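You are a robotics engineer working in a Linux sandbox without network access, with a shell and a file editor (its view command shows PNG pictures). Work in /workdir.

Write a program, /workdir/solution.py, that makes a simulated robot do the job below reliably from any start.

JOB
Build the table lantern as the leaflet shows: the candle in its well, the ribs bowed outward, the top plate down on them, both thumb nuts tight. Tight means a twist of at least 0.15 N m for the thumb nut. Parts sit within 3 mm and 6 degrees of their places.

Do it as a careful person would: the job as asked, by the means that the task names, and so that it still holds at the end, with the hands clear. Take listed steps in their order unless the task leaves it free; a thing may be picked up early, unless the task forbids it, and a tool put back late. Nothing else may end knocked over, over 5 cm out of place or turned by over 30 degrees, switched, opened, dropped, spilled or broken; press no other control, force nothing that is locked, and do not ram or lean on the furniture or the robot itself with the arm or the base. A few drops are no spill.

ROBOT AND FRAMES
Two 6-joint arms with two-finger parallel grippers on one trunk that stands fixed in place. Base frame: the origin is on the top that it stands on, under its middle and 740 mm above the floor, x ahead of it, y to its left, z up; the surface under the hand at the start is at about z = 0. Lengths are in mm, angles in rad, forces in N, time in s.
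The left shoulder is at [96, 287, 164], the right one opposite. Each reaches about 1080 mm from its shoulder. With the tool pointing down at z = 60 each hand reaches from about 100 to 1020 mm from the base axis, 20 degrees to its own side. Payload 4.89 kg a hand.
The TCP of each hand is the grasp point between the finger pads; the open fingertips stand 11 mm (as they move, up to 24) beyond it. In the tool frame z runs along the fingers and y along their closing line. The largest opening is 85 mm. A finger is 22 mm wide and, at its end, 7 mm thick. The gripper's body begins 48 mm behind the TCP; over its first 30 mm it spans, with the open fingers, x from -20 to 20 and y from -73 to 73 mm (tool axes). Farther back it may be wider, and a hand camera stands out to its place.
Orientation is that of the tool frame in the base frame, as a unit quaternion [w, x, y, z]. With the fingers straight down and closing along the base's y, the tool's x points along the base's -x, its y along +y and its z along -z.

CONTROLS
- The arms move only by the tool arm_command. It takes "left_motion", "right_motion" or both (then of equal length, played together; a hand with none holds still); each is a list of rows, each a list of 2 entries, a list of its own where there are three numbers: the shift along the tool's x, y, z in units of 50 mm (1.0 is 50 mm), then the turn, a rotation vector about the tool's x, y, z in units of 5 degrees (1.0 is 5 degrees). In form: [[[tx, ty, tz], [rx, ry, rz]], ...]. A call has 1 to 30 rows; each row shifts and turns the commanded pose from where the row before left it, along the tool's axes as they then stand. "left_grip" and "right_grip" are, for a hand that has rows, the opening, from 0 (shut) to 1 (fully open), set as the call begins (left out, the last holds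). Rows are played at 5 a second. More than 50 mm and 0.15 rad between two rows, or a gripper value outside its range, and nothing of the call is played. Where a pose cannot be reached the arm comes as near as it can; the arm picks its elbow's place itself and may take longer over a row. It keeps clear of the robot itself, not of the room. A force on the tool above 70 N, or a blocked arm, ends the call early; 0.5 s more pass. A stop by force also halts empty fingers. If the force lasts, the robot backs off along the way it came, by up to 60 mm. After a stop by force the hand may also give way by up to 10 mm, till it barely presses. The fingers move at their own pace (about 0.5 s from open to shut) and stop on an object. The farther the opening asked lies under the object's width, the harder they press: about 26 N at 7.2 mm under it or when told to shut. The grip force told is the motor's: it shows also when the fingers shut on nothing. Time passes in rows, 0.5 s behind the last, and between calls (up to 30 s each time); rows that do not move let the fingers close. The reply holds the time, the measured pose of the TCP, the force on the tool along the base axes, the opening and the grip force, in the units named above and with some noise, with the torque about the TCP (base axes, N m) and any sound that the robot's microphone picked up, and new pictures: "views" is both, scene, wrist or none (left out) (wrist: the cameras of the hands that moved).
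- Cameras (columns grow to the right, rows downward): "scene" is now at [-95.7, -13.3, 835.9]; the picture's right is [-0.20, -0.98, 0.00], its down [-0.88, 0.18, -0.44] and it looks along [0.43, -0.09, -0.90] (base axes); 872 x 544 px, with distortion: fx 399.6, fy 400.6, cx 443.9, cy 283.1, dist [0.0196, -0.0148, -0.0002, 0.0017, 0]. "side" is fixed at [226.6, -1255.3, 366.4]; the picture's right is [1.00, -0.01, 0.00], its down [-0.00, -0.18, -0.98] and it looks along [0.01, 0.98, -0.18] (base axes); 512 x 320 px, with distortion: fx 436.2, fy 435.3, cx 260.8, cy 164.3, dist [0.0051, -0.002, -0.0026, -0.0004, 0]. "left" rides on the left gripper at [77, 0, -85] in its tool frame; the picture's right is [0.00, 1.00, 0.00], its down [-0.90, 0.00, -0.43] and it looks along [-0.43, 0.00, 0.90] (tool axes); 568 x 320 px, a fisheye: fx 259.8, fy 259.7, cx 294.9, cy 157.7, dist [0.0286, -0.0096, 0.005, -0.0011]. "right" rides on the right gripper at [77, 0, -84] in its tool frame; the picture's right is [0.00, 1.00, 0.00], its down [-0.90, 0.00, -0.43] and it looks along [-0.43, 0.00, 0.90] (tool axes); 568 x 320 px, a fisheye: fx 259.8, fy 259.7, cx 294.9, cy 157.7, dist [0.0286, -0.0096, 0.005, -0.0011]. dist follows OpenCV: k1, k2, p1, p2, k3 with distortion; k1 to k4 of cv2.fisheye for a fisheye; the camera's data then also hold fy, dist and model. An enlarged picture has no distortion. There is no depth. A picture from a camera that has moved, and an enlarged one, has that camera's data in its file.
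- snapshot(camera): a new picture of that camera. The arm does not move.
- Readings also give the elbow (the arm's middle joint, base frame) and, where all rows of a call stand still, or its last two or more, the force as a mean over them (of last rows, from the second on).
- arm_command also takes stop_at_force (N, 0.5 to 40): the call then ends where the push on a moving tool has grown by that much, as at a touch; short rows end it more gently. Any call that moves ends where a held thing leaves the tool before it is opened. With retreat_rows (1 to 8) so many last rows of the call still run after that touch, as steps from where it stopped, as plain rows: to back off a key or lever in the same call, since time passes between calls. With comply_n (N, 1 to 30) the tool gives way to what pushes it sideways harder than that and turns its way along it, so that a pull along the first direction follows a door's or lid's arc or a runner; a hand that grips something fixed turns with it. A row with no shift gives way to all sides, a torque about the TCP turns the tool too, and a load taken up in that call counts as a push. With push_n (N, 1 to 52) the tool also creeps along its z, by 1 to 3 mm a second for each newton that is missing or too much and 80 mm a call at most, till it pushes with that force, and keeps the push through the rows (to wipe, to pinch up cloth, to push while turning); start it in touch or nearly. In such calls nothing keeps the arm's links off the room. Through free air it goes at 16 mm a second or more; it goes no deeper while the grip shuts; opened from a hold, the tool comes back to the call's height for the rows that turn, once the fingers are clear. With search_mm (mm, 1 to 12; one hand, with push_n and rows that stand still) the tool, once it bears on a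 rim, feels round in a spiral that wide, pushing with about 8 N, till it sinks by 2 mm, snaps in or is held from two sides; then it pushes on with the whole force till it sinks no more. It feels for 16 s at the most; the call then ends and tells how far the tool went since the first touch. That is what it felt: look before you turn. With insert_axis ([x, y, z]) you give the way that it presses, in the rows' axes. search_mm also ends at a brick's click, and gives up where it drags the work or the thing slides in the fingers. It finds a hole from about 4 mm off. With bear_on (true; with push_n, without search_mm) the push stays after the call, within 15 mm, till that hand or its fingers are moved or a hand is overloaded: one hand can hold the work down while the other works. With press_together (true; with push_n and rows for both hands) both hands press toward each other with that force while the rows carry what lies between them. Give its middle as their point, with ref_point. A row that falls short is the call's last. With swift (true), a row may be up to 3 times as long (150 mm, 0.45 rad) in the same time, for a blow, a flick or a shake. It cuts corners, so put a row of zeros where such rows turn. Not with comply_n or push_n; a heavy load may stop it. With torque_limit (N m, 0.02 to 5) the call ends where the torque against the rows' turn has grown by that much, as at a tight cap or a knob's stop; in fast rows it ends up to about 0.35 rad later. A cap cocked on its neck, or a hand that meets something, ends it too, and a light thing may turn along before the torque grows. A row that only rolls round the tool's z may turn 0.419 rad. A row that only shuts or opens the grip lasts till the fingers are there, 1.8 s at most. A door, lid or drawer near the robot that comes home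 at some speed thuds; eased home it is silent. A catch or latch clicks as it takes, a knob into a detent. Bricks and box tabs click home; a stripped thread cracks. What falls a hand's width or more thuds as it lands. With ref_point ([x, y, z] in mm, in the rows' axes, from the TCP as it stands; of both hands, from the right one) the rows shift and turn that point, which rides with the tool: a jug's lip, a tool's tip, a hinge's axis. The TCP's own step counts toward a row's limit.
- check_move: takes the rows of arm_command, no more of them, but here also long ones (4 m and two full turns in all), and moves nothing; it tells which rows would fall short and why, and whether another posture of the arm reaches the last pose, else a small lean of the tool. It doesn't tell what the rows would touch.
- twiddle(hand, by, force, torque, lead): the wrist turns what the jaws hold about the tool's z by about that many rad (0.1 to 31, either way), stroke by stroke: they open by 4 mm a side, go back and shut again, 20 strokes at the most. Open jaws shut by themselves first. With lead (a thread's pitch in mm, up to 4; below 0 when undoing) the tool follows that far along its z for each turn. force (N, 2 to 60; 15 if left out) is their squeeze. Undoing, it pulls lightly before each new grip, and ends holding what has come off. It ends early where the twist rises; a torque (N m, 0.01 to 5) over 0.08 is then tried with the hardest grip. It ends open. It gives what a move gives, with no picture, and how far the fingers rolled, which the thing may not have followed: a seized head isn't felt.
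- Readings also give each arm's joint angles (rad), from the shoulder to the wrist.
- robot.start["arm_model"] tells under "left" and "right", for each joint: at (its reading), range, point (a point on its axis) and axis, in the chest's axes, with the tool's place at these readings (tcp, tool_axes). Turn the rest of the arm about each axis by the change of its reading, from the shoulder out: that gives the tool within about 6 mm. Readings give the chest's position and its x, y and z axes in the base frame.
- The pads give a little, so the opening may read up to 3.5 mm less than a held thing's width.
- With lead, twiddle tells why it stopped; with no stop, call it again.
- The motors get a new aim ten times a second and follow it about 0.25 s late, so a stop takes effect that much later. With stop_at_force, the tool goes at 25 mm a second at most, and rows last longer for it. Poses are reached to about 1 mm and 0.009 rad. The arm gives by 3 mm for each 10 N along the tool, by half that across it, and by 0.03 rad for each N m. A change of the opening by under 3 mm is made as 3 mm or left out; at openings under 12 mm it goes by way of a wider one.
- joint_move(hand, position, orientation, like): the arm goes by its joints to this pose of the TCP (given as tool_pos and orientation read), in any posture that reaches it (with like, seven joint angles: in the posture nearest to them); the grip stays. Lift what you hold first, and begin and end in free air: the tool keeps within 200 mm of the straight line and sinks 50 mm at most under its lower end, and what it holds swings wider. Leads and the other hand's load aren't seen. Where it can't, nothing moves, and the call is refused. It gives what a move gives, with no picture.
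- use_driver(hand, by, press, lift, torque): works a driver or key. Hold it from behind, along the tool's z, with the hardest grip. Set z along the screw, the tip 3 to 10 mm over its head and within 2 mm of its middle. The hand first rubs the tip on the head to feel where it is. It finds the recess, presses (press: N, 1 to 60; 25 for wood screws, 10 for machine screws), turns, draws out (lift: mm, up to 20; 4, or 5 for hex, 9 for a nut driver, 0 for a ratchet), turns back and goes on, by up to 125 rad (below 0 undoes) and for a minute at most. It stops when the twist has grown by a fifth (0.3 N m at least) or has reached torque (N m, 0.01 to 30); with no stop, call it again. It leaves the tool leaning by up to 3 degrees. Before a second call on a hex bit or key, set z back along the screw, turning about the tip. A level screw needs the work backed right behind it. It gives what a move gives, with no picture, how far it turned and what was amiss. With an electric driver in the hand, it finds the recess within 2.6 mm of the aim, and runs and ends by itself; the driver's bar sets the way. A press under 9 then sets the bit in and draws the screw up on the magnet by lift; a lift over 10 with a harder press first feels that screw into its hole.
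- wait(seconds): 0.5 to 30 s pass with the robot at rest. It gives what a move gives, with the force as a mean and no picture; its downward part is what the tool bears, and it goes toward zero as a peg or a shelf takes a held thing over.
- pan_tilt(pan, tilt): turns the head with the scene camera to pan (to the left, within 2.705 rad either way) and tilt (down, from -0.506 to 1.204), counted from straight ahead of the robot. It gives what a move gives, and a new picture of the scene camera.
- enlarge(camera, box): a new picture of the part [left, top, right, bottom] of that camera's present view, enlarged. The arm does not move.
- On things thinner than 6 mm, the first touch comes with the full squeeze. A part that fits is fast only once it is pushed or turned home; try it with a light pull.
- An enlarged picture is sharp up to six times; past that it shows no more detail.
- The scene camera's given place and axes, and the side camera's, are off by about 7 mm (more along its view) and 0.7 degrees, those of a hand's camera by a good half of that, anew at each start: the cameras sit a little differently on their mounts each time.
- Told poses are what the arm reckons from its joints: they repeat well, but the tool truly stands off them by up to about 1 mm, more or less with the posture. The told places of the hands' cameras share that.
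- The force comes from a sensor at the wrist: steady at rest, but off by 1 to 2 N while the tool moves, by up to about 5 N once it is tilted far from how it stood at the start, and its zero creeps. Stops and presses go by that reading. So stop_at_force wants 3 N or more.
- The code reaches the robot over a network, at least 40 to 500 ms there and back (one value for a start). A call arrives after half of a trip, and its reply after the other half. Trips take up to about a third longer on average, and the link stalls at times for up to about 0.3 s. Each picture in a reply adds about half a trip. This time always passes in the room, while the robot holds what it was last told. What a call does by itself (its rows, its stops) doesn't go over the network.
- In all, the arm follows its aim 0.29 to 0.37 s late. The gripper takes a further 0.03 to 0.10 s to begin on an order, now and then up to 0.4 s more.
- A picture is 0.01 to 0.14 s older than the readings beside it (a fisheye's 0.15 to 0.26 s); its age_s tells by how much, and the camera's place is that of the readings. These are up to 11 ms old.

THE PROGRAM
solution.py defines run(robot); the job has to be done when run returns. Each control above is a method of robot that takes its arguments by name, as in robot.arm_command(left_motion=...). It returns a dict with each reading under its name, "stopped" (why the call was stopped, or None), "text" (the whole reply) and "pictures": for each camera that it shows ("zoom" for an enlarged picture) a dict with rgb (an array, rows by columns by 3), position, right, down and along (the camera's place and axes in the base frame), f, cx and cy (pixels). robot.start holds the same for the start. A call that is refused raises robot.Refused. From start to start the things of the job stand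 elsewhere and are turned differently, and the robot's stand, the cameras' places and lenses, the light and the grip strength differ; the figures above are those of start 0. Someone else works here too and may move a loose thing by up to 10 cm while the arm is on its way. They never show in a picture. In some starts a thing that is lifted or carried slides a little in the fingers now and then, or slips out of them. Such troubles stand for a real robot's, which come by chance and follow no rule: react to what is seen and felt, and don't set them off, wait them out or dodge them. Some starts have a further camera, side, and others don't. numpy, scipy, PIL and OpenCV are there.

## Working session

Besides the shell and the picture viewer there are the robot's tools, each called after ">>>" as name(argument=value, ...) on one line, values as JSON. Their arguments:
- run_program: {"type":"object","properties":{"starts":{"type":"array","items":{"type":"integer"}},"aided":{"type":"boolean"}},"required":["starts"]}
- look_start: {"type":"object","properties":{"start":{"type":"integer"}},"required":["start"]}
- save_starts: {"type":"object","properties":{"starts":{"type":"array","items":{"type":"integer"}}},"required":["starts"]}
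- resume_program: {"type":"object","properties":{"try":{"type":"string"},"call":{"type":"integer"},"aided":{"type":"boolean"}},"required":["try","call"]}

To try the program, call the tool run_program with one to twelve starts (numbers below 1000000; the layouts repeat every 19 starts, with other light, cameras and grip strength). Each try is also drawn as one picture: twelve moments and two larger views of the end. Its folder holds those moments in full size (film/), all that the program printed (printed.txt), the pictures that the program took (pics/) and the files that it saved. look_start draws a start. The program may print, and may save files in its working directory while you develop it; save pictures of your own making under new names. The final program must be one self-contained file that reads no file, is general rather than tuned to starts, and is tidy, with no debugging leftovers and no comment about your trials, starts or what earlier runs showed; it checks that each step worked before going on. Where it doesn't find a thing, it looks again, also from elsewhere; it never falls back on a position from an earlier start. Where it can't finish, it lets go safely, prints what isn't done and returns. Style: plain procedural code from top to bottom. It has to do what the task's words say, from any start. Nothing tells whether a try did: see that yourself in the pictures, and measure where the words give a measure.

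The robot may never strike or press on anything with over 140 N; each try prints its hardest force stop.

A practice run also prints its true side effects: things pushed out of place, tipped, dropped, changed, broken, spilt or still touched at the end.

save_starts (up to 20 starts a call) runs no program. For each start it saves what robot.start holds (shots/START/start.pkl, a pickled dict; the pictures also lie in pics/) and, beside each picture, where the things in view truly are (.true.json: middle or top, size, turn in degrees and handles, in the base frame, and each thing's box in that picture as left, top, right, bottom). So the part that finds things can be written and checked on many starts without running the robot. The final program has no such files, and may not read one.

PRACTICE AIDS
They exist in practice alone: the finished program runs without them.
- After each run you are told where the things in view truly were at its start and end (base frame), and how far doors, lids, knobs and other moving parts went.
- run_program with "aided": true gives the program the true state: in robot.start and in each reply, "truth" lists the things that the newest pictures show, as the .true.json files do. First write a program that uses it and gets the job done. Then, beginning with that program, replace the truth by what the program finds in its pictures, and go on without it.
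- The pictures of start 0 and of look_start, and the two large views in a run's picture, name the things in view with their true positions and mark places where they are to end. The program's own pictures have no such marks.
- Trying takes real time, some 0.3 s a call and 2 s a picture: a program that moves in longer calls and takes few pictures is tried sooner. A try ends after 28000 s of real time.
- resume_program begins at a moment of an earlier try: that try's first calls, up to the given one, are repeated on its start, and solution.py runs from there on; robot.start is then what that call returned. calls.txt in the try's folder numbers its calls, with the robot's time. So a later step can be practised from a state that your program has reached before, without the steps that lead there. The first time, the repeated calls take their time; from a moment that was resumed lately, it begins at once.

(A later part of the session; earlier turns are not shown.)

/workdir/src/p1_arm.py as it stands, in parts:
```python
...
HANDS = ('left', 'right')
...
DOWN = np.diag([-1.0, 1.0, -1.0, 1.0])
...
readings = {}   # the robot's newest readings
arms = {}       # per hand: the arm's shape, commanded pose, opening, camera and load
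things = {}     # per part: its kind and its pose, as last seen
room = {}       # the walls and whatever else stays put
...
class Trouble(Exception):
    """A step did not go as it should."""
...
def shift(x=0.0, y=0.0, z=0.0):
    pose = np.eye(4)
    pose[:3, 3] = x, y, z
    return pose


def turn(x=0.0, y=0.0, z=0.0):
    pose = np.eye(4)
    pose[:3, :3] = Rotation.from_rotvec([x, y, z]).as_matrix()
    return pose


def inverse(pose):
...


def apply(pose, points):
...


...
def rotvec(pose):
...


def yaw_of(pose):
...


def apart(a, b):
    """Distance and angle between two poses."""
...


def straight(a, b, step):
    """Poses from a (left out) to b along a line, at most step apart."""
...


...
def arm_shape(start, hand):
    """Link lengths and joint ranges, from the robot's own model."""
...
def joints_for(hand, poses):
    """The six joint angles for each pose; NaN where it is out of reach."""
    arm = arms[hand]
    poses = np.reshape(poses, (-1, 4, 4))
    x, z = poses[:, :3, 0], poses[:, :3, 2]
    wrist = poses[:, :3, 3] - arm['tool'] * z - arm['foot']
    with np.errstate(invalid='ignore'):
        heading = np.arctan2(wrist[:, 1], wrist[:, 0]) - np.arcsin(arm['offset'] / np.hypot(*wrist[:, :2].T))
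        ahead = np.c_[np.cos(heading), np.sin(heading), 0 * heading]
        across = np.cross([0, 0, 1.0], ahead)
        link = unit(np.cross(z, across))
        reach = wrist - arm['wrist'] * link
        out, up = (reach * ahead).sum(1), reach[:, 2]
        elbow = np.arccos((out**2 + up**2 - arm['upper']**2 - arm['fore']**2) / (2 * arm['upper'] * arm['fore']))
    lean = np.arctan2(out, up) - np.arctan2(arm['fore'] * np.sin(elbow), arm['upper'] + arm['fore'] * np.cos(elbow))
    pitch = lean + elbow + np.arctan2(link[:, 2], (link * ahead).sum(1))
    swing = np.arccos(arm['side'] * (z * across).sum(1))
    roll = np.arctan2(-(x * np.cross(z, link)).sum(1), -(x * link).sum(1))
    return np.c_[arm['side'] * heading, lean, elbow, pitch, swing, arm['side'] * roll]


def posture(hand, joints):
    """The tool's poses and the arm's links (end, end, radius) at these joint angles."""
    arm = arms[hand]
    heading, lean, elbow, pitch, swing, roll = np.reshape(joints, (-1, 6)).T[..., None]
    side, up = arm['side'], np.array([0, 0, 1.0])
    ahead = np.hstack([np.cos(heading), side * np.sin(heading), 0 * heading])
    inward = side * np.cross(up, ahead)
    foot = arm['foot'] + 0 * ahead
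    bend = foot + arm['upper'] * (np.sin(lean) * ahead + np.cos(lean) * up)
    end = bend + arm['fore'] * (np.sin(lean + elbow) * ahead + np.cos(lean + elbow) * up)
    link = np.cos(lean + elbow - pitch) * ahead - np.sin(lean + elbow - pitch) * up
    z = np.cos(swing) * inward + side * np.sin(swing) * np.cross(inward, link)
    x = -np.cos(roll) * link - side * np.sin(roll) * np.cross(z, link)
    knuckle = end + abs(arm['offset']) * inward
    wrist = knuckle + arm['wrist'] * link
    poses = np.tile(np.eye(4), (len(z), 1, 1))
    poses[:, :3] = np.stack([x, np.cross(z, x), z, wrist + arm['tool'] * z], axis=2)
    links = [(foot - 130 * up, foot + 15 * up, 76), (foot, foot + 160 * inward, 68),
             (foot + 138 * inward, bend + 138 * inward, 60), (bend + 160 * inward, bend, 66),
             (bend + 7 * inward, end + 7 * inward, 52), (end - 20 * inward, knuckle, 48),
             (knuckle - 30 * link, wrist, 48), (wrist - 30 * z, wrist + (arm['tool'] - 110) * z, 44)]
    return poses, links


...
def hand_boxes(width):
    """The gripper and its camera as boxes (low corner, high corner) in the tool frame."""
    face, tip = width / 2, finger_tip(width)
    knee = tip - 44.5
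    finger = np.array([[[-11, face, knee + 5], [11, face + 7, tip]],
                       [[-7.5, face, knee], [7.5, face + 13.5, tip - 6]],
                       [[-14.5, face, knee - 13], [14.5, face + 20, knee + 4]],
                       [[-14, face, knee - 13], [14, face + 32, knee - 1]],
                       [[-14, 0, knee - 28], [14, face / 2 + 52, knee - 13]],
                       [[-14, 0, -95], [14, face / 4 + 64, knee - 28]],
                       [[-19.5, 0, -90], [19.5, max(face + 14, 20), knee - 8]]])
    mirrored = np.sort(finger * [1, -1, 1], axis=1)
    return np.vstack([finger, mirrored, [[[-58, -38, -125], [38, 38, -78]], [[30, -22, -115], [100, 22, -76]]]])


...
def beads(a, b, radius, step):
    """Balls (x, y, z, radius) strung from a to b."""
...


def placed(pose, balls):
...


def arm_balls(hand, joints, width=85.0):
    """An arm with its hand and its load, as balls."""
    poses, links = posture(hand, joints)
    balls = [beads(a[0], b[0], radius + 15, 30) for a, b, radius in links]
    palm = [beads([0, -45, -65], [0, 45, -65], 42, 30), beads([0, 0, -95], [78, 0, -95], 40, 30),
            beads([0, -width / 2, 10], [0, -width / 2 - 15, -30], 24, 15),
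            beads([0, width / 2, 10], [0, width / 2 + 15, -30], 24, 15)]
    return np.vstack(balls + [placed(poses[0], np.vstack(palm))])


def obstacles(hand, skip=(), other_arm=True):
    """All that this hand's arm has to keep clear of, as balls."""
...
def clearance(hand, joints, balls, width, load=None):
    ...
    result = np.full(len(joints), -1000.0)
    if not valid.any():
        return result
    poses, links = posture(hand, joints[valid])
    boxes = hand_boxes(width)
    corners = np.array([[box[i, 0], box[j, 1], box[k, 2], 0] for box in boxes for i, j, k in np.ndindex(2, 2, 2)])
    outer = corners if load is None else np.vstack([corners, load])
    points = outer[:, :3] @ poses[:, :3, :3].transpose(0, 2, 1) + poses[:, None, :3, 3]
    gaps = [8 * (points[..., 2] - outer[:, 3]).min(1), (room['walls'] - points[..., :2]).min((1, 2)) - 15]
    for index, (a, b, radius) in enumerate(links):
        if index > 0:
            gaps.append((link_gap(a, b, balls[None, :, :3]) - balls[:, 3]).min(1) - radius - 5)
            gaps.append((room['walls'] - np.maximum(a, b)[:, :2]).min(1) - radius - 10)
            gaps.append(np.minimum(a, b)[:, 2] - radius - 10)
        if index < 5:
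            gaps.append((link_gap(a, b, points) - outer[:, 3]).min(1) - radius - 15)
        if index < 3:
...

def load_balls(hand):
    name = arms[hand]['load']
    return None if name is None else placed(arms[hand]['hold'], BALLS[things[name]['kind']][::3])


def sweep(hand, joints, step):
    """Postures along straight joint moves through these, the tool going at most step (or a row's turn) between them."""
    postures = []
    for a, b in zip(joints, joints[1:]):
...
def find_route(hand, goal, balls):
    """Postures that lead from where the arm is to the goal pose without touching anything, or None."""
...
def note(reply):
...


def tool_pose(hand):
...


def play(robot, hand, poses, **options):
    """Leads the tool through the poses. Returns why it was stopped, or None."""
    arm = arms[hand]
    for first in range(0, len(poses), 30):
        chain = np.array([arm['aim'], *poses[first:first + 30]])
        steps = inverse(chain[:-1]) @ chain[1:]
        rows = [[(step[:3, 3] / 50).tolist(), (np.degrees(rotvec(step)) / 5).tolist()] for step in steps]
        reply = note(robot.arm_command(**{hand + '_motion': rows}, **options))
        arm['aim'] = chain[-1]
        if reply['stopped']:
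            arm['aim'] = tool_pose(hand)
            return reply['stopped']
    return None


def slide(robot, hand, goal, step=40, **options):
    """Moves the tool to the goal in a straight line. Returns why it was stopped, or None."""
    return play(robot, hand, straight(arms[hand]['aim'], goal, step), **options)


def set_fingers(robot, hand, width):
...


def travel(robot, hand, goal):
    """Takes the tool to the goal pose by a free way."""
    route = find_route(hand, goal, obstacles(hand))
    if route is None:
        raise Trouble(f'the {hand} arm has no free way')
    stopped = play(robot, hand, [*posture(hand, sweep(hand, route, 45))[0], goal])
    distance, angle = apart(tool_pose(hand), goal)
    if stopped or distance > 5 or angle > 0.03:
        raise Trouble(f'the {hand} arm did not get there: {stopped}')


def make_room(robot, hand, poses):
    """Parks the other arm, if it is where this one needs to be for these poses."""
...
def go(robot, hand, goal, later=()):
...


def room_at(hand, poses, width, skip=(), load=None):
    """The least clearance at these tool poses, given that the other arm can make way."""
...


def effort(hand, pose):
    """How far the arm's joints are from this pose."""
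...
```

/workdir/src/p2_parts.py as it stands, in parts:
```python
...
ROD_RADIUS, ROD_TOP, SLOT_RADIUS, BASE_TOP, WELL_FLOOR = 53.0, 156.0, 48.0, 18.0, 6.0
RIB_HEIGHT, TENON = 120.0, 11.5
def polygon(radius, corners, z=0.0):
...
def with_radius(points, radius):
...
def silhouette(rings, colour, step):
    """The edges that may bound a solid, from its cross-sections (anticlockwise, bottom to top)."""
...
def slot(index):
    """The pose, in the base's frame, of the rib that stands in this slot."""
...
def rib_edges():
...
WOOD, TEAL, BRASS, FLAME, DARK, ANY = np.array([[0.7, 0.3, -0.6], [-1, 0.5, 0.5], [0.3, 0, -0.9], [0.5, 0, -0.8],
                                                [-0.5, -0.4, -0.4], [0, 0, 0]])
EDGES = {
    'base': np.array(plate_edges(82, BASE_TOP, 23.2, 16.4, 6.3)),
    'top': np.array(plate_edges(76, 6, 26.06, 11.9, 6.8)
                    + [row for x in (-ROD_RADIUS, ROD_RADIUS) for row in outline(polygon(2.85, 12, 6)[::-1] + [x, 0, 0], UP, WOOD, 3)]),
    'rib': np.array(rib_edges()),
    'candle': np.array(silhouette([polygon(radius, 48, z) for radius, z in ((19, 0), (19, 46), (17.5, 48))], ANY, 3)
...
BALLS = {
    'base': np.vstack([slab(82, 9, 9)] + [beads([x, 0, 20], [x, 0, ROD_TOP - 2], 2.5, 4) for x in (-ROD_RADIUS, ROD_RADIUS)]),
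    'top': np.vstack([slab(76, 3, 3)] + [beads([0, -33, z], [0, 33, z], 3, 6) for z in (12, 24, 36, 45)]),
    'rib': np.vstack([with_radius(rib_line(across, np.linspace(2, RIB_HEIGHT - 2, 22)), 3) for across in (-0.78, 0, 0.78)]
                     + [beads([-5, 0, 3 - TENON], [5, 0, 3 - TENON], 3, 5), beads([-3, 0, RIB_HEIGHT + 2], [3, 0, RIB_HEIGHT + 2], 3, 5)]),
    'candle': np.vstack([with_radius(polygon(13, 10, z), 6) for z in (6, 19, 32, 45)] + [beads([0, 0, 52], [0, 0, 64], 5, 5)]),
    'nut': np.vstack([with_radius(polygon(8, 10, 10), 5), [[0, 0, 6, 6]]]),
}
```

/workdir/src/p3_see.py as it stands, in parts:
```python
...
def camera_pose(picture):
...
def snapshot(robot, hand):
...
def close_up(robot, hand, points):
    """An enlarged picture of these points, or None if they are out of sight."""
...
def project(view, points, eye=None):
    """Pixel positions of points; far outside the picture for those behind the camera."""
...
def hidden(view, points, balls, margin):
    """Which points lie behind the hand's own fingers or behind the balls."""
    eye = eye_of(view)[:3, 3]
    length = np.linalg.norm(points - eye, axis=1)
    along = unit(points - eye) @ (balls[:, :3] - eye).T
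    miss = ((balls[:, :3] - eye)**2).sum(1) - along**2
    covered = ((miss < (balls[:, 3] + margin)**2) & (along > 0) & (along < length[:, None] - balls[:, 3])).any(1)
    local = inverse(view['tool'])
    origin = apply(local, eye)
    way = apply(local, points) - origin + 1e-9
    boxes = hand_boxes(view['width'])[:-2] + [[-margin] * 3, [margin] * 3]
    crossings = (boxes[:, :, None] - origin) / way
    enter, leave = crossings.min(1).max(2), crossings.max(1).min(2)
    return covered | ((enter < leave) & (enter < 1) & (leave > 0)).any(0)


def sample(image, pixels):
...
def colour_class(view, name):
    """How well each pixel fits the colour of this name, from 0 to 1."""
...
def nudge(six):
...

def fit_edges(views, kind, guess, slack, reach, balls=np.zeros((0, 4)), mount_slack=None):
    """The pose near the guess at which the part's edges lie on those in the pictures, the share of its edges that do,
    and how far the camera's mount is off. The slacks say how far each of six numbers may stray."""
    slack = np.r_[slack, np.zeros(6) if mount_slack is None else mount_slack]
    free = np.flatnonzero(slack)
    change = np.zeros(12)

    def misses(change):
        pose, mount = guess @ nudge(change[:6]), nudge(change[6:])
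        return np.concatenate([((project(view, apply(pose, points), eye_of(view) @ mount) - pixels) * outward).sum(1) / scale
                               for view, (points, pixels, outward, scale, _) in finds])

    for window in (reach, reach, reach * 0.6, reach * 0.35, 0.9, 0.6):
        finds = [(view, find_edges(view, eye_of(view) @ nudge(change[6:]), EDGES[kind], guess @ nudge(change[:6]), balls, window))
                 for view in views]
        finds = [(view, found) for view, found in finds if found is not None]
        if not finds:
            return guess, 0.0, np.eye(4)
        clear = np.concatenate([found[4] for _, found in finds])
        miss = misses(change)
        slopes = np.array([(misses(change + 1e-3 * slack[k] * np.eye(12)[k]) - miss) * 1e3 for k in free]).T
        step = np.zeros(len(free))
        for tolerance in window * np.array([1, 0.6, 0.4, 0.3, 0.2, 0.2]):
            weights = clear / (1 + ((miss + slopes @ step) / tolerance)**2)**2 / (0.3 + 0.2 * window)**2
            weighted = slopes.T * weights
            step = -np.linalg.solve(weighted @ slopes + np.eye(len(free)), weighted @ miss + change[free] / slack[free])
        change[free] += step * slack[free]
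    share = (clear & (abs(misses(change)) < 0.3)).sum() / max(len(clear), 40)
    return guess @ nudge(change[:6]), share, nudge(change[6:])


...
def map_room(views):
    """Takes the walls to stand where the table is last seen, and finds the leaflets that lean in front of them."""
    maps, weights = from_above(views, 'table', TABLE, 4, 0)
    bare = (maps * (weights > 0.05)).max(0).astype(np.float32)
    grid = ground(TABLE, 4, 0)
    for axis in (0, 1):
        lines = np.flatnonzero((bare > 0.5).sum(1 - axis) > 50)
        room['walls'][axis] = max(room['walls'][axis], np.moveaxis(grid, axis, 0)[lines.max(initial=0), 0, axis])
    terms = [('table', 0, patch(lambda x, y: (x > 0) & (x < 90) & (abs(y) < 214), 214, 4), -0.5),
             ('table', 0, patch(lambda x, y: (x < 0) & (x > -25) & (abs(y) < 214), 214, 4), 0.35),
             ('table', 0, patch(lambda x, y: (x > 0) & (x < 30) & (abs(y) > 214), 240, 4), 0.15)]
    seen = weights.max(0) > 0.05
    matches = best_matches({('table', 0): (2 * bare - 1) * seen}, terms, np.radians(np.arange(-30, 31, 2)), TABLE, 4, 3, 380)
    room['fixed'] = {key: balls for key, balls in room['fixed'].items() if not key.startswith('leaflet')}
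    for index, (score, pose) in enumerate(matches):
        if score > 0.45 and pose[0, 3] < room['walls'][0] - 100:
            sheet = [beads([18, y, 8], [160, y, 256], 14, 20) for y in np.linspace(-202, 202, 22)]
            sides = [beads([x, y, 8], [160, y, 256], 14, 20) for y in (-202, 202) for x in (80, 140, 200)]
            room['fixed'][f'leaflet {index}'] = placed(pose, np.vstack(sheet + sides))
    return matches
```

```bash
cd /workdir; python3 - <<'E'
s=open('src/p1_arm.py').read()
s=s.replace("""    return np.vstack([finger, mirrored, [[[-58, -38, -125], [38, 38, -78]], [[30, -22, -115], [100, 22, -76]]]])
""","""    body = [[[-58, -18, -170], [38, 18, -77]], [[-29, -29, -170], [29, 29, -85]], [[-18, -41, -170], [18, 41, -85]],
            [[30, -20, -115], [100, 20, -76]]]
    return np.vstack([finger, mirrored, body])
""")
s=s.replace("(arm['tool'] - 110) * z, 44)]","(arm['tool'] - 165) * z, 44)]")
s=s.replace("palm = [beads([0, -45, -65], [0, 45, -65], 42, 30),","palm = [beads([0, -45, -65], [0, 45, -65], 42, 30), beads([0, 0, -110], [0, 0, -140], 58, 30),")
s=s.replace("8 * (points[..., 2] - outer[:, 3]).min(1),","8 * (points[..., 2] - outer[:, 3] - room['floor']).min(1),")
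s=s.replace("""def load_balls(hand):
    name = arms[hand]['load']
    return None if name is None else placed(arms[hand]['hold'], BALLS[things[name]['kind']][::3])
""","""def load_balls(hand):
    \"\"\"What the hand carries, as balls in the tool frame, with room for it to slide down in the fingers.\"\"\"
    name = arms[hand]['load']
    if name is None:
        return None
    balls = placed(arms[hand]['hold'], BALLS[things[name]['kind']][::2])
    return np.vstack([balls, balls[1::2] + [*arms[hand]['aim'][2, :3] * -25, 0]])
""")
s=s.replace("""        arm['aim'] = chain[-1]
        if reply['stopped']:
            arm['aim'] = tool_pose(hand)
            return reply['stopped']
    return None
""","""        arm['aim'] = chain[-1].copy()
        follow(hand)
        if reply['stopped']:
            return reply['stopped']
    return None
""")
s=s.replace("""def play(robot""","""def follow(hand):
    \"\"\"Corrects the commanded pose from the readings where the arm has ended up off it.\"\"\"
    aim, told = arms[hand]['aim'], tool_pose(hand)
    distance, angle = apart(aim, told)
    if distance > 1.5:
        aim[:3, 3] = told[:3, 3]
    if angle > 0.012:
        aim[:3, :3] = told[:3, :3]


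def play(robot""")
s=s.replace("""    stopped = play(robot, hand, [*posture(hand, sweep(hand, route, 45))[0], goal])
    distance, angle = apart(tool_pose(hand), goal)
    if stopped or distance > 5 or angle > 0.03:""","""    legs = [posture(hand, sweep(hand, [a, b], 45))[0] for a, b in zip(route, route[1:]) if abs(a - b).max() > 1e-6]
    stopped = play(robot, hand, [pose for leg in legs for pose in (*leg, leg[-1])])
    distance, angle = apart(tool_pose(hand), goal)
    if stopped or distance > 8 or angle > 0.03:""")
s=s.replace("""        chain = np.array([arm['aim'], *poses[first:first + 30]])
""","""        chain = chain_of_all[first:first + 31]
""").replace("""    arm = arms[hand]
    for first in range(0, len(poses), 30):
        chain = chain_of_all[first:first + 31]
""","""    arm = arms[hand]
    whole = np.array([arm['aim'], *poses])
    for first in range(0, len(poses), 30):
        chain = whole[first:first + 31]
""")
s=s.replace("""    return play(robot, hand, straight(arms[hand]['aim'], goal, step), **options)""","""    return play(robot, hand, [*straight(arms[hand]['aim'], goal, step), goal], **options)""")
open('src/p1_arm.py','w').write(s)

s=open('src/p2_parts.py').read()
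s=s.replace("""    'rib': np.array(rib_edges()),""","""    'rods': np.array([row for x in (-ROD_RADIUS, ROD_RADIUS)
                      for row in silhouette([polygon(2.5, 12, z) + [x, 0, 0] for z in (30, ROD_TOP - 3)], ANY, 5)]),
    'rib': np.array(rib_edges()),""")
s=s.replace("""    'nut': np.vstack([with_radius(polygon(8, 10, 10), 5), [[0, 0, 6, 6]]]),""","""    'nut': np.vstack([with_radius(polygon(8, 10, 10), 5), [[0, 0, 6, 6]]]),
    'rack': np.vstack([beads([-16, y, -9], [32, y, -9], 9, 13) for y in (-24, -12, 0, 12, 24)]),""")
open('src/p2_parts.py','w').write(s)

s=open('src/p3_see.py').read()
s=s.replace("hand_boxes(view['width'])[:-2]","hand_boxes(view['width'])[:-4]")
s=s.replace("""    seen = weights.max(0) > 0.05
""","""    seen = (weights.max(0) > 0.05) & (grid[..., :2] < room['walls'] - 10).all(2)
""").replace("if score > 0.45 and pose[0, 3] < room['walls'][0] - 100:","if score > 0.55:")
open('src/p3_see.py','w').write(s)
E
cat > src/p4_look.py <<'E'
# ---------------------------------------------------------------- looking round

PARTS = {'base': 1, 'top': 1, 'rib': 6, 'candle': 1, 'nut': 2}
LIKELY = {'base': 0.55, 'top': 0.5, 'rib': 0.42, 'candle': 0.45, 'nut': 0.45}   # pattern score that counts as a find
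SURE = {'base': 0.45, 'top': 0.45, 'rib': 0.4, 'candle': 0.4, 'nut': 0.45}      # share of edges that confirms it
LOOKOUTS = [(300, 300), (300, -300), (130, 230), (480, 330), (300, 480), (170, 0), (450, -330), (420, 0), (150, -250)]
ALL_ROUND = np.radians(np.arange(0, 360, 30))


def get_ready(robot):
    """Learns the arms and cameras from the first readings, and lifts both hands."""
    note(robot.start)
    for hand in HANDS:
        picture = robot.start['pictures'][hand]
        mount = inverse(tool_pose(hand)) @ camera_pose(picture)
        arms[hand] = arm_shape(robot.start, hand)
        arms[hand].update({'aim': tool_pose(hand), 'width': 85.0, 'load': None, 'lens': picture,
                           'mount': mount, 'told mount': mount})
    balls = np.vstack([arm_balls(hand, joints_for(hand, arms[hand]['aim'])) for hand in HANDS])
    room['walls'] = np.maximum((balls[:, :2] + balls[:, 3:]).max(0) - 10, [570, 530])
    room['floor'] = 200.0
    room['fixed'] = {'mast': np.vstack([beads([-10, 0, 0], [-10, 0, 50], 72, 30), beads([-20, 0, 70], [-110, 0, 840], 45, 30)])}
    for hand in HANDS:
        aim = arms[hand]['aim']
        slide(robot, hand, shift(z=max(380 - aim[2, 3], 0)) @ aim, **{hand + '_grip': 1.0})


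def viewpoint(point, height, yaw):
    """The tool's pose, fingers down at this height, from which its camera sees the point well clear of the fingers."""
    ahead = 0.22 * (height + 85 - point[2]) - 77
    return shift(point[0], point[1], height) @ turn(z=yaw) @ shift(-ahead) @ DOWN


def look_over(robot, point, height, yaws=ALL_ROUND, hands=HANDS):
    """Takes a hand to where it sees the point from above. Returns that hand, or None if neither can."""
    options = []
    for hand in hands:
        for yaw in yaws:
            for rise in (0, 70):
                pose = viewpoint(point, height + rise, yaw)
                spare = room_at(hand, [pose], arms[hand]['width'], load=load_balls(hand))
                if spare > 5:
                    options.append((min(spare, 30) / 10 - effort(hand, pose) - rise / 30, hand, pose))
    for _, hand, pose in sorted(options, key=lambda option: -option[0])[:5]:
        make_room(robot, hand, [pose])
        if find_route(hand, pose, obstacles(hand)) is not None:
            travel(robot, hand, pose)
            return hand
    return None


def first_looks(robot):
    """Pictures ahead and back from where the hands stand, to find the walls and the leaflets."""
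    views = [snapshot(robot, hand) for hand in HANDS]
    map_room(views)
    for hand in HANDS:
        joints = joints_for(hand, arms[hand]['aim'])[0]
        turned = [posture(hand, [*joints[:5], roll])[0][0] for roll in (2.7, -2.7, 2.0, -2.0, 1.4, -1.4)]
        for pose in turned:
            if find_route(hand, pose, obstacles(hand)) is not None:
                travel(robot, hand, pose)
                views.append(snapshot(robot, hand))
                break
    map_room(views)
    return views


def search(robot, kind, count, views):
    """Poses of so many parts of this kind, from these pictures and as many more, from elsewhere, as it takes."""
    for lookout in [*LOOKOUTS, None]:
        matches = [pose for score, pose in spot(views, kind, count) if score > LIKELY[kind]]
        if len(matches) == count:
            return matches
        hand = lookout and look_over(robot, (*lookout, 0), 330)
        if hand:
            views.append(snapshot(robot, hand))
    raise Trouble(f'cannot find every {kind}')


def points_of(kind, pose):
    return apply(pose, EDGES[kind][:, :3])


def level(pose, z=0.0):
    return shift(pose[0, 3], pose[1, 3], z) @ turn(z=yaw_of(pose))


def calibrate(robot, hand, views):
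    """Finds how the camera truly sits on the hand, and the base's pose, from looks at it from several sides."""
    base = things['base']['pose']
    first = 1 if joints_for(hand, arms[hand]['aim'])[0, 5] < 0 else -1
    spots = [shift(base[0, 3] + x, base[1, 3] + y, z) @ DOWN
             for z in (260, 310, 360) for x, y in ((0, 0), (60, 0), (0, -60), (0, 60), (100, -80), (100, 80))]
    close = []
    for roll, aside in ((-2.4, 0), (-0.8, 0), (0.8, 0), (2.4, 0), (2.4, 90)):
        poses = [posture(hand, [*joints[:5], first * roll])[0][0] @ shift(y=way * aside)
                 for joints in joints_for(hand, spots) for way in (-1, 1)]
        pose = next((pose for pose in poses if room_at(hand, [pose], 85) > 5), None)
        if pose is not None:
            go(robot, hand, pose)
            close.append(close_up(robot, hand, points_of('base', base)))
            views.append(snapshot(robot, hand))
    close = [view for view in close if view is not None]
    if len(close) < 3:
        raise Trouble(f'the {hand} hand cannot look at the base')
    mount = arms[hand]['mount']
    for reach in (10, 2):
        base, share, error = fit_edges(close, 'base', base, [20, 20, 0.3, 0.002, 0.002, 0.2], reach,
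                                       mount_slack=[4, 4, 4, 0.01, 0.01, 0.01])
        base = level(base)
        arms[hand]['mount'] = arms[hand]['mount'] @ error
    if share < 0.75:
        arms[hand]['mount'] = mount
        raise Trouble(f'the base does not show clearly to the {hand} hand')
    things['base']['pose'] = with_rods(close, base)


def with_rods(views, base):
    """The base's pose, turned so that its x axis runs through the rods."""
    poses = [base @ turn(z=k * np.pi / 3) for k in range(3)]
    return max(poses, key=lambda pose: fit_edges(views, 'rods', pose, [0.1, 0.1, 0, 0.001, 0.001, 0], 0.6)[1])


def with_holes(view, top):
    """The top plate's pose, turned so that its x axis runs through the holes for the rods."""
    def wood(pose):
        points = apply(pose, [polygon(1, 6, 6) + [x, 0, 0] for x in (-ROD_RADIUS, ROD_RADIUS)])
        return sample(colour_class(view, 'wood'), project(view, points)).mean(1).max()
    return min((top @ turn(z=k * np.pi / 3) for k in range(3)), key=wood)


def survey(robot):
    """Finds the room's bounds and every part, and calibrates both hand cameras."""
    views = first_looks(robot)
    things['base'] = dict(kind='base', pose=search(robot, 'base', 1, views)[0])
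    for hand in HANDS[::-1]:
        calibrate(robot, hand, views)
    map_room(views)
    for kind in ('top', 'rib', 'candle', 'nut'):
        for index, pose in enumerate(search(robot, kind, PARTS[kind], views)):
            things[f'{kind} {index + 1}' if PARTS[kind] > 1 else kind] = dict(kind=kind, pose=pose)
            if kind == 'rib':
                room['fixed'][f'rack {index + 1}'] = placed(pose, BALLS['rack'])
    room['floor'] = 0.0


# ---------------------------------------------------------------- looking closely

def screens(*names):
    """The parts, other than these, that may be in the way of a look."""
    return np.vstack([placed(thing['pose'], BALLS[thing['kind']]) for name, thing in things.items() if name not in names])


def measure(robot, hand, name, slack, reach, guess=None):
    """Fits a part to a close-up of where it should be. Returns its pose and whether it is surely there."""
    kind = things[name]['kind']
    guess = things[name]['pose'] if guess is None else guess
    view = close_up(robot, hand, points_of(kind, guess))
    if view is None:
        return guess, False
    guesses = [guess @ turn(z=k * np.pi / 18) for k in range(3 if kind == 'nut' else 1)]
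    pose, share, _ = max((fit_edges([view], kind, pose, slack, reach, screens(name)) for pose in guesses), key=lambda fit: fit[1])
    if kind == 'top' and share > SURE[kind] and arms[hand]['load'] != name:
        pose = with_holes(view, pose)
    return pose, share > SURE[kind]


def examine(robot, hand, name):
    """Brings the pose of a standing part up to date, looking round for it if it is not where it was.
    Returns how far it was off."""
    kind, before = things[name]['kind'], things[name]['pose']
    slack = [5, 5, 0.5, 0.003, 0.003, 0 if kind == 'candle' else 0.1]
    pose, sure = measure(robot, hand, name, slack, 4)
    if not sure:
        x, y = before[:2, 3]
        matches = spot([snapshot(robot, hand)], kind, PARTS[kind], (x - 220, x + 220, y - 220, y + 220))
        others = [thing['pose'] for key, thing in things.items() if key != name and thing['kind'] == kind]
        matches = [pose for score, pose in matches if score > LIKELY[kind] and all(apart(pose, other)[0] > 20 for other in others)]
        if matches:
            pose, sure = measure(robot, hand, name, slack, 4, matches[0])
    if not sure:
        raise Trouble(f'the {name} is not where it was')
    things[name]['pose'] = pose
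    return apart(pose, before)[0]


def check_load(robot, hand):
    """Makes sure that the hand still holds its part, and measures how the part sits in the fingers."""
    arm = arms[hand]
    name = arm['load']
    kind = things[name]['kind']
    if abs(readings[hand + '_width'] - GRIP_WIDTH[kind]) > 4:
        raise Trouble(f'the {name} is not in the fingers')
    view = close_up(robot, hand, points_of(kind, tool_pose(hand) @ arm['hold']))
    guess = view['tool'] @ arm['hold']
    pivot = inverse(arm['hold']) @ shift(z=8)
    fits = [fit_edges([view], kind, guess, [0.5, 0.5, 3, 0.01, 0.01, 0.01], 1.5, pivot=pivot)]
    if fits[0][1] < SURE[kind]:
        raise Trouble(f'cannot see how the {name} sits in the fingers')
    arm['hold'] = inverse(view['tool']) @ fits[0][0]
    things[name]['pose'] = fits[0][0]
    return view['tool']


E
cat > src/p5_do.py <<'E'
# ---------------------------------------------------------------- taking and putting

GRIP_WIDTH = {'rib': 6, 'top': 6, 'candle': 38, 'nut': 25}
OPEN_WIDTH = {'rib': 17, 'top': 30, 'candle': 54, 'nut': 41}
ENTRY = {'rib': TENON, 'top': ROD_TOP - BASE_TOP - RIB_HEIGHT, 'candle': BASE_TOP - WELL_FLOOR, 'nut': 0}   # how deep it goes in
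LOOK_FROM = {'rib': 75, 'top': 130, 'candle': 110, 'nut': 150}   # how far above its grasp the hand looks at it


def grasps(kind):
    """Ways to take a standing part: the tool's pose in the part's frame."""
    if kind == 'rib':
        return [shift(out, 0, RIB_HEIGHT - depth) @ DOWN for out, depth in ((20, 15), (20, 10), (14, 2), (8, -7))]
    if kind == 'top':
        return [shift(z=36) @ turn(z=yaw) @ DOWN for yaw in (-np.pi / 2, np.pi / 2)]
    return [shift(z=40 if kind == 'candle' else 27) @ turn(z=yaw + np.pi / 12) @ DOWN for yaw in ALL_ROUND]


def above(pose, height):
    return shift(z=height) @ pose


def choose(names, seats):
    """The best part among these, hand, grasp and seat (in the base's frame)."""
    options = []
    for hand in HANDS:
        kind = things[names[0]]['kind']
        width = OPEN_WIDTH[kind]
        for grasp in grasps(kind):
            takes = [(room_at(hand, [above(things[name]['pose'] @ grasp, rise) for rise in (0, 30, LOOK_FROM[kind])], width, [name]), name)
                     for name in names]
            if max(takes)[0] < 0:
                continue
            puts = [(room_at(hand, [above(things['base']['pose'] @ seat @ grasp, rise) for rise in (0, 30, 80)], width), index)
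                    for index, seat in enumerate(seats)]
            for (take, name), (put, index) in ((a, b) for a in takes for b in puts if min(a[0], b[0]) > 1):
                merit = min(take, 15) / 3 + min(put, 6) - grasp[2, 3] / 2 - effort(hand, above(things[name]['pose'] @ grasp, 100)) / 2
                options.append((merit, name, hand, grasp, index))
    if not options:
        raise Trouble(f'neither hand can bring the {names[0]} to its place')
    return max(options, key=lambda option: option[0])[1:]


def nearest_turn(pose, kind, like):
    """The same placing of a symmetrical part, with its frame turned as near as can be to that of another pose."""
    fold = {'rib': 1, 'top': 2, 'base': 2, 'nut': 12, 'candle': 360}[kind]
    step = 2 * np.pi / fold
    return pose @ turn(z=step * np.round(yaw_of(inverse(pose) @ like) / step))


def take(robot, hand, name, grasp):
    """Takes a part and lifts it."""
    kind = things[name]['kind']
    pose = things[name]['pose']
    set_fingers(robot, hand, OPEN_WIDTH[kind])
    go(robot, hand, above(pose @ grasp, LOOK_FROM[kind]), [pose @ grasp])
    if examine(robot, hand, name) > 15:
        raise Trouble(f'the {name} has been moved')
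    things[name]['pose'] = nearest_turn(things[name]['pose'], kind, pose)
    goal = level(things[name]['pose'], things[name]['pose'][2, 3]) @ grasp
    if room_at(hand, [goal], OPEN_WIDTH[kind], [name]) < 0:
        raise Trouble(f'no room to take the {name}')
    slide(robot, hand, above(goal, 50))
    align(robot, hand, above(goal, 50))
    if slide(robot, hand, above(arms[hand]['aim'], -50), 8, stop_at_force=10):
        raise Trouble(f'the fingers met something on the way to the {name}')
    set_fingers(robot, hand, 0)
    arms[hand]['load'] = name
    arms[hand]['hold'] = inverse(tool_pose(hand)) @ things[name]['pose']
    arms[hand]['hold'][1, 3] = 0
    check_load(robot, hand)
    slide(robot, hand, above(arms[hand]['aim'], 15), 4)
    slide(robot, hand, above(arms[hand]['aim'], 45), 15)


def align(robot, hand, goal, tool=None, point=(0, 0, 0), tolerance=0.4):
    """Nudges the hand until a point of the tool's frame stands over where it is to be at the goal pose."""
    for _ in range(5):
        pose = tool_pose(hand)
        if tool is not None:
            pose[:3, :3] = tool[:3, :3]
        error = apply(goal, point) - apply(pose, point)
        if np.hypot(*error[:2]) < tolerance and abs(error[2]) < 1:
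            break
        slide(robot, hand, shift(*error * 0.8) @ arms[hand]['aim'], 10)


def bring(robot, hand, seat):
    """Carries the part to just above where it enters its seat (in the base's frame), and lines it up."""
    arm = arms[hand]
    kind = things[arm['load']]['kind']

    def goal(height):
        return above(things['base']['pose'] @ seat, ENTRY[kind] + height) @ inverse(arm['hold'])

    go(robot, hand, goal(45), [goal(0)])
    for height in (10, 2):
        check_load(robot, hand)
        if kind != 'top':
            examine(robot, hand, 'base')
        slide(robot, hand, goal(height), 10)
    tool = check_load(robot, hand)
    align(robot, hand, goal(2), tool, arm['hold'][:3, 3])


def put(robot, hand, seat):
    """Lowers the part into its seat and lets go."""
    arm = arms[hand]
    name = arm['load']
    kind = things[name]['kind']
    bring(robot, hand, seat)
    stopped = slide(robot, hand, above(arm['aim'], -6), 1, stop_at_force=6)
    stopped = stopped or slide(robot, hand, above(arm['aim'], 3 - ENTRY[kind]), 1.5, stop_at_force=6)
    check_load(robot, hand)
    if things[name]['pose'][2, 3] > seat[2, 3] + 2:
        raise Trouble(f'the {name} has not gone home')
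    set_fingers(robot, hand, OPEN_WIDTH[kind])
    arm['load'] = None
    slide(robot, hand, above(arm['aim'], 40), 10)
    slide(robot, hand, above(arm['aim'], LOOK_FROM[kind] - 40))
    examine(robot, hand, 'base')
    pose, sure = measure(robot, hand, name, [2, 2, 3, 0.03, 0.03, 0.03], 2, things['base']['pose'] @ seat)
    things[name]['pose'] = pose


def install(robot, names, seats):
    name, hand, grasp, index = choose(names, seats)
    take(robot, hand, name, grasp)
    put(robot, hand, seats[index])
    return name, index


def run(robot):
    get_ready(robot)
    survey(robot)
    install(robot, ['candle'], [shift(z=WELL_FLOOR) @ turn(z=yaw) for yaw in ALL_ROUND / 2] + [shift(z=WELL_FLOOR) @ turn(z=yaw + np.pi) for yaw in ALL_ROUND / 2])
    ribs = [name for name in things if things[name]['kind'] == 'rib']
    for half in ([0, 1, 2], [3, 4, 5]):
        while half:
            name, index = install(robot, ribs, [slot(k) for k in half])
            ribs.remove(name)
            half.pop(index)
    install(robot, ['top'], [shift(z=BASE_TOP + RIB_HEIGHT) @ turn(z=yaw) for yaw in (0, np.pi)])
E
python3 - <<'E'
s=open('/workdir/src/p3_see.py').read()
s=s.replace("balls=np.zeros((0, 4)), mount_slack=None):","balls=np.zeros((0, 4)), pivot=np.eye(4), mount_slack=None):")
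s=s.replace("""and how far the camera's mount is off. The slacks say how far each of six numbers may stray.\"\"\"""","""and how far the camera's mount is off. The slacks say how far each may shift and turn, the part about the pivot.\"\"\"""")
s=s.replace("""    def misses(change):
        pose, mount = guess @ nudge(change[:6]), nudge(change[6:])
""","""    def moved(change):
        return guess @ pivot @ nudge(change[:6]) @ inverse(pivot)

    def misses(change):
        pose, mount = moved(change), nudge(change[6:])
""").replace("EDGES[kind], guess @ nudge(change[:6]), balls","EDGES[kind], moved(change), balls").replace("return guess @ nudge(change[:6]), share","return moved(change), share")
open('/workdir/src/p3_see.py','w').write(s)
E
cat > dev/debug.py <<'E'


# ================= development logging (not part of the program)
import pickle, copy, time as _time, traceback as _tb
np.set_printoptions(suppress=True, precision=2, linewidth=200)
_log = open('log.txt', 'w', buffering=1)
_fits, _spots, _depth, _calls = [], [], [0], [0]
def _p(*a): print('%4d %4.0f' % (_calls[0], readings.get('clock', 0)) + ' ' * _depth[0], *a, file=_log)
def _ps(T): return '(%.1f %.1f %.1f|%.1f t%.1f)' % (*T[:3, 3], np.degrees(yaw_of(T)), np.degrees(np.arccos(np.clip(abs(T[2, 2]), 0, 1))))
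def _short(a):
    if isinstance(a, np.ndarray): return _ps(a) if a.shape == (4, 4) else str(a) if a.size < 7 else '..'
    if isinstance(a, (list, tuple)): return '[' + ' '.join(map(_short, a)) + ']' if len(a) < 7 else '[%d]' % len(a)
    if isinstance(a, (float, np.floating)): return '%.2f' % a
    if isinstance(a, (str, int, bool, np.bool_)) or a is None: return str(a)
    return ''
def _trace(name):
    f = globals().get(name)
    if f is None: return
    def g(*a, **k):
        _p(name, *map(_short, a)); _depth[0] += 1
        try:
            r = f(*a, **k)
            if r is not None: _p('->', _short(r))
            return r
        except Trouble as e:
            if not hasattr(e, 'seen'): e.seen = 1; _p('TROUBLE', e)
            raise
        finally: _depth[0] -= 1
    globals()[name] = g
for _n in TRACE: _trace(_n)
_fit = fit_edges
def fit_edges(views, kind, guess, slack, reach, *a, **k):
    r = _fit(views, kind, guess, slack, reach, *a, **k)
    d = inverse(guess) @ r[0]
    _p('fit#%d' % len(_fits), kind, '%.2f' % r[1], _ps(r[0]), d[:3, 3], np.degrees(rotvec(d)))
    _fits.append(dict(views=views, kind=kind, guess=guess, slack=slack, reach=reach, a=a, k=k, r=r, mount={h: arms[h]['mount'] for h in HANDS}))
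    return r
_spot = spot
def spot(views, kind, count, *a, **k):
    r = _spot(views, kind, count + 1, *a, **k)
    _p('spot#%d' % len(_spots), kind, len(views), *['%.2f(%d %d|%d)' % (s, *p[:2, 3], np.degrees(yaw_of(p))) for s, p in r])
    _spots.append(dict(views=list(views), kind=kind, count=count, a=a, room=copy.deepcopy(room), mount={h: arms[h]['mount'] for h in HANDS}))
    return r[:count]
_map = map_room
def map_room(views):
    r = _map(views)
    _p('room', room['walls'], *['%.2f(%d %d|%d)' % (s, *p[:2, 3], np.degrees(yaw_of(p))) for s, p in r or []])
    return r
_play = play
def play(robot, hand, poses, **k):
    r = _play(robot, hand, poses, **k)
    if r or any('grip' not in x for x in k): _p('play', hand, k, _ps(tool_pose(hand)), 'short', (tool_pose(hand) - poses[-1])[:3, 3], 'F', readings[hand + '_ft_force'], 'w', readings[hand + '_width'], (r or '')[:150])
    return r
class _Robot:
    def __init__(s, robot): s.robot = robot; s.start = robot.start; s.Refused = robot.Refused
    def __getattr__(s, n):
        def f(**k):
            try: r = getattr(s.robot, n)(**k)
            finally: _calls[0] += 1
            if n in ('twiddle',) or 'search_mm' in k or 'torque_limit' in k:
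                _p(n, {a: b for a, b in k.items() if 'motion' not in a}, '|'.join(l for l in r['text'].split('\n') if not l.startswith(('left_', 'right_', 'chest', 'head', 'clock')))[:400])
            if DUMP_STATE: pickle.dump((arms, things, room), open('state_%d.pkl' % _calls[0], 'wb')) if _calls[0] in DUMP_STATE else 0
            return r
        return f
_run = run
def run(robot):
    t = _time.time()
    try: _run(_Robot(robot))
    except Exception: print(_tb.format_exc()[-700:], file=_log); print(_tb.format_exc().split('\n')[-2])
    _p('end; real', round(_time.time() - t), 'cpu', round(_time.process_time()))
    for v in [v for f in _fits + _spots for v in f['views']]: v.pop('tones', None)
    pickle.dump(dict(fits=_fits, spots=_spots, arms=arms, room=room, things=things, calls=_calls[0]), open('log.pkl', 'wb'))
E
cat > dev/build.sh <<'E'
#!/bin/bash
# usage: build.sh [extra.py ...]   (development build with logging)
cd /workdir
{ cat src/p*.py; echo; echo "TRACE = 'calibrate choose take put bring go look_over examine check_load align search screw tighten recover find_again hand_over put_down restore seat_it'.split(); DUMP_STATE = ()"; for f in "$@"; do cat $f; done; cat dev/debug.py; } > solution.py
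python3 -m py_compile solution.py
E
chmod +x dev/build.sh; dev/build.sh
```

```text
(no output)
```

>>> run_program(starts=[0], aided=true)

```text
start 0: the program ran to its end; ended at 206 s after 57 calls; force stops 0; side effects: none; picture: runs/014_start0/film.png
truly, at the start (base frame, mm): lantern base middle [242.0, 20.0, 78.0], turned -153.0 degrees; electric candle middle [393.0, 296.0, 35.0], turned 33.0 degrees; lantern rib middle [270.0, 226.0, 75.0], turned 90.0 degrees; lantern rib middle [315.0, 226.0, 75.0], turned 90.0 degrees; lantern rib middle [360.0, 226.0, 75.0], turned 90.0 degrees; lantern rib middle [270.0, -127.0, 75.0], turned -90.0 degrees; lantern rib middle [315.0, -127.0, 75.0], turned -90.0 degrees; lantern rib middle [360.0, -127.0, 75.0], turned -90.0 degrees; top plate middle [242.0, -310.0, 24.0], turned 177.0 degrees; thumb nut middle [170.0, 161.0, 8.0], turned -126.0 degrees; thumb nut middle [184.0, 228.0, 8.0], turned -90.0 degrees; leaflet middle [543.0, -7.0, 133.0], turned -87.0 degrees
truly, at the end (base frame, mm): lantern base middle [242.0, 20.0, 78.0], turned -153.0 degrees; electric candle middle [393.0, 296.0, 35.0], turned 33.0 degrees; lantern rib middle [270.0, 226.0, 75.0], turned 90.0 degrees; lantern rib middle [315.0, 226.0, 75.0], turned 90.0 degrees; lantern rib middle [360.0, 226.0, 75.0], turned 90.0 degrees; lantern rib middle [270.0, -127.0, 75.0], turned -90.0 degrees; lantern rib middle [315.0, -127.0, 75.0], turned -90.0 degrees; lantern rib middle [360.0, -127.0, 75.0], turned -90.0 degrees; top plate middle [242.0, -310.0, 24.0], turned 177.0 degrees; thumb nut middle [170.0, 161.0, 8.0], turned -126.0 degrees; thumb nut middle [184.0, 228.0, 8.0], turned -90.0 degrees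; axle cap middle [280.0, -475.0, 9.0], turned -90.0 degrees; axle cap middle [340.0, -470.0, 9.0], turned -90.0 degrees
<run_path>.Trouble: cannot find every rib
```

```bash
cd /workdir; cat runs/014_*/log.txt | cut -c1-220
```

```text
   4    3 room [684. 628.] 0.88(436 -24|4) 0.32(468 -660|-4) 0.31(668 408|2)
   8   16 room [684. 628.] 0.52(164 -12|26) 0.32(672 408|0) 0.32(468 -660|-4)
   8   16 search  base 1 [   ]
   8   16  spot#0 base 4 0.79(240 22|25) 0.41(250 -295|55)
   8   16  -> [(240.0 22.5 0.0|25.0 t0.0)]
   8   16 calibrate  right [   ]
   8   16  go  right (240.0 22.5 260.0|94.1 t0.0)
  11   22  go  right (240.0 22.5 260.0|-174.2 t0.0)
  14   26  go  right (240.0 22.5 260.0|-82.6 t0.0)
  17   31  go  right (240.0 22.5 260.0|9.1 t0.0)
  20   36  go  right (225.8 111.4 260.0|9.1 t0.0)
  23   39  fit#0 base 0.99 (241.9 19.0 -0.0|27.0 t0.0) [ 0.2  -4.   -0.02] [-0.02  0.03  2.03]
  23   39  fit#1 base 0.99 (241.9 19.0 0.0|27.0 t0.0) [-0. -0.  0.] [-0.02  0.02 -0.  ]
  23   39  fit#2 rods 0.26 (241.8 19.0 0.0|27.0 t0.1) [-0.08  0.08  0.  ] [-0.04 -0.05 -0.  ]
  23   39  fit#3 rods 0.03 (241.9 19.0 0.0|87.0 t0.0) [-0.  0.  0.] [-0. -0. -0.]
  23   39  fit#4 rods 0.02 (241.9 19.0 0.0|147.0 t0.0) [0.01 0.   0.  ] [-0.  0. -0.]
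  23   39 calibrate  left [9]
  23   39  go  left (241.9 19.0 260.0|-90.4 t0.0)
  27   48  go  left (241.9 19.0 260.0|178.0 t0.0)
  30   54  go  left (241.9 19.0 260.0|86.3 t0.0)
  33   58  go  left (241.9 19.0 260.0|-5.4 t0.0)
  36   63  go  left (250.3 108.6 260.0|-5.4 t0.0)
  39   66  fit#5 base 0.98 (241.8 20.1 0.0|27.2 t0.0) [0.48 1.02 0.01] [0.01 0.03 0.18]
  39   66  fit#6 base 0.98 (241.8 20.1 -0.0|27.2 t0.0) [-0. -0. -0.] [ 0.    0.03 -0.01]
  39   66  fit#7 rods 0.25 (241.9 20.1 0.0|27.2 t0.0) [ 0.04 -0.04  0.  ] [0.02 0.03 0.  ]
  39   66  fit#8 rods 0.02 (241.8 20.1 0.0|87.2 t0.0) [0.01 0.   0.  ] [-0.  0.  0.]
  39   66  fit#9 rods 0.02 (241.8 20.1 0.0|147.2 t0.0) [-0.  0.  0.] [-0. -0.  0.]
  39   66 room [684. 628.] 0.84(440 -12|2) 0.47(192 -452|9) 0.32(672 408|0)
  39   66 search  top 1 [14]
  39   66  spot#1 top 14 0.91(242 -307|55) 0.32(317 -350|15)
  39   66  -> [(242.5 -307.5 0.0|55.0 t0.0)]
  39   66 search  rib 6 [14]
  39   66  spot#2 rib 14 0.49(355 220|80) 0.48(357 -117|-80) 0.41(272 220|100) 0.39(315 -120|-90) 0.38(270 -120|-90) 0.33(315 220|89) 0.32(377 -445|-30)
  39   66  look_over  [300 300 0] 330
  40   84   -> left
  41   84  spot#3 rib 15 0.45(357 -117|-80) 0.42(357 222|80) 0.42(272 222|100) 0.39(315 -120|-90) 0.38(270 -120|-90) 0.35(315 220|89) 0.32(362 252|-100)
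  41   84  look_over  [300 -300 0] 330
  42   98   -> right
  43   98  spot#4 rib 16 0.44(360 -120|-90) 0.42(357 222|80) 0.42(272 222|100) 0.39(315 -120|-90) 0.37(270 -120|-90) 0.35(315 220|89) 0.33(377 -445|-30)
  43   98  look_over  [130 230 0] 330
  44  111   -> left
  45  111  spot#5 rib 17 0.45(357 -117|-80) 0.43(270 220|89) 0.42(357 222|80) 0.39(315 -120|-90) 0.36(270 -120|-90) 0.35(315 220|89) 0.34(377 -445|-30)
  45  111  look_over  [480 330 0] 330
  46  125   -> left
  47  125  spot#6 rib 18 0.45(357 -117|-80) 0.43(272 222|100) 0.42(360 220|89) 0.39(315 -120|-90) 0.36(270 -120|-90) 0.35(315 220|89) 0.34(377 -445|-30)
  47  125  look_over  [300 480 0] 330
  48  139   -> left
  49  139  spot#7 rib 19 0.45(357 -117|-80) 0.42(270 220|89) 0.42(360 220|89) 0.39(315 -120|-90) 0.36(270 -120|-90) 0.36(315 220|89) 0.34(377 -445|-30)
  49  139  look_over  [170 0 0] 330
  50  155   -> right
  51  155  spot#8 rib 20 0.45(357 -117|-80) 0.44(357 220|80) 0.41(270 220|89) 0.39(315 -120|-90) 0.37(315 220|89) 0.36(270 -120|-90) 0.34(377 -445|-30)
  51  155  look_over  [450 -330 0] 330
  52  171   -> right
  53  171  spot#9 rib 21 0.44(357 -117|-80) 0.44(357 220|80) 0.41(270 220|89) 0.39(315 -120|-90) 0.37(315 220|89) 0.36(270 -120|-90) 0.31(365 247|-109)
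  53  171  look_over  [420 0 0] 330
  54  188   -> right
  55  188  spot#10 rib 22 0.43(357 220|80) 0.42(357 -117|-80) 0.41(270 220|89) 0.38(315 -120|-90) 0.37(270 -120|-90) 0.37(315 220|89) 0.30(365 247|-109)
  55  188  look_over  [150 -250 0] 330
  56  205   -> right
  57  205  spot#11 rib 23 0.43(357 220|80) 0.42(357 -117|-80) 0.41(270 220|89) 0.38(315 -120|-90) 0.38(270 -120|-90) 0.37(315 220|89) 0.30(365 247|-109)
  57  205  TROUBLE cannot find every rib
Traceback (most recent call last):
  File "solution.py", line 1223, in run
    try: _run(_Robot(robot))
         ~~~~^^^^^^^^^^^^^^^
  File "solution.py", line 1145, in run
    survey(robot)
    ~~~~~~^^^^^^^
  File "solution.py", line 947, in survey
    for index, pose in enumerate(search(robot, kind, PARTS[kind], views)):
                                 ~~~~~~^^^^^^^^^^^^^^^^^^^^^^^^^^^^^^^^^
  File "solution.py", line 1177, in g
    r = f(*a, **k)
  File "solution.py", line 884, in search
    raise Trouble(f'cannot find every {kind}')
<run_path>.Trouble: cannot find every rib

  57  205 end; real 252 cpu 125
```

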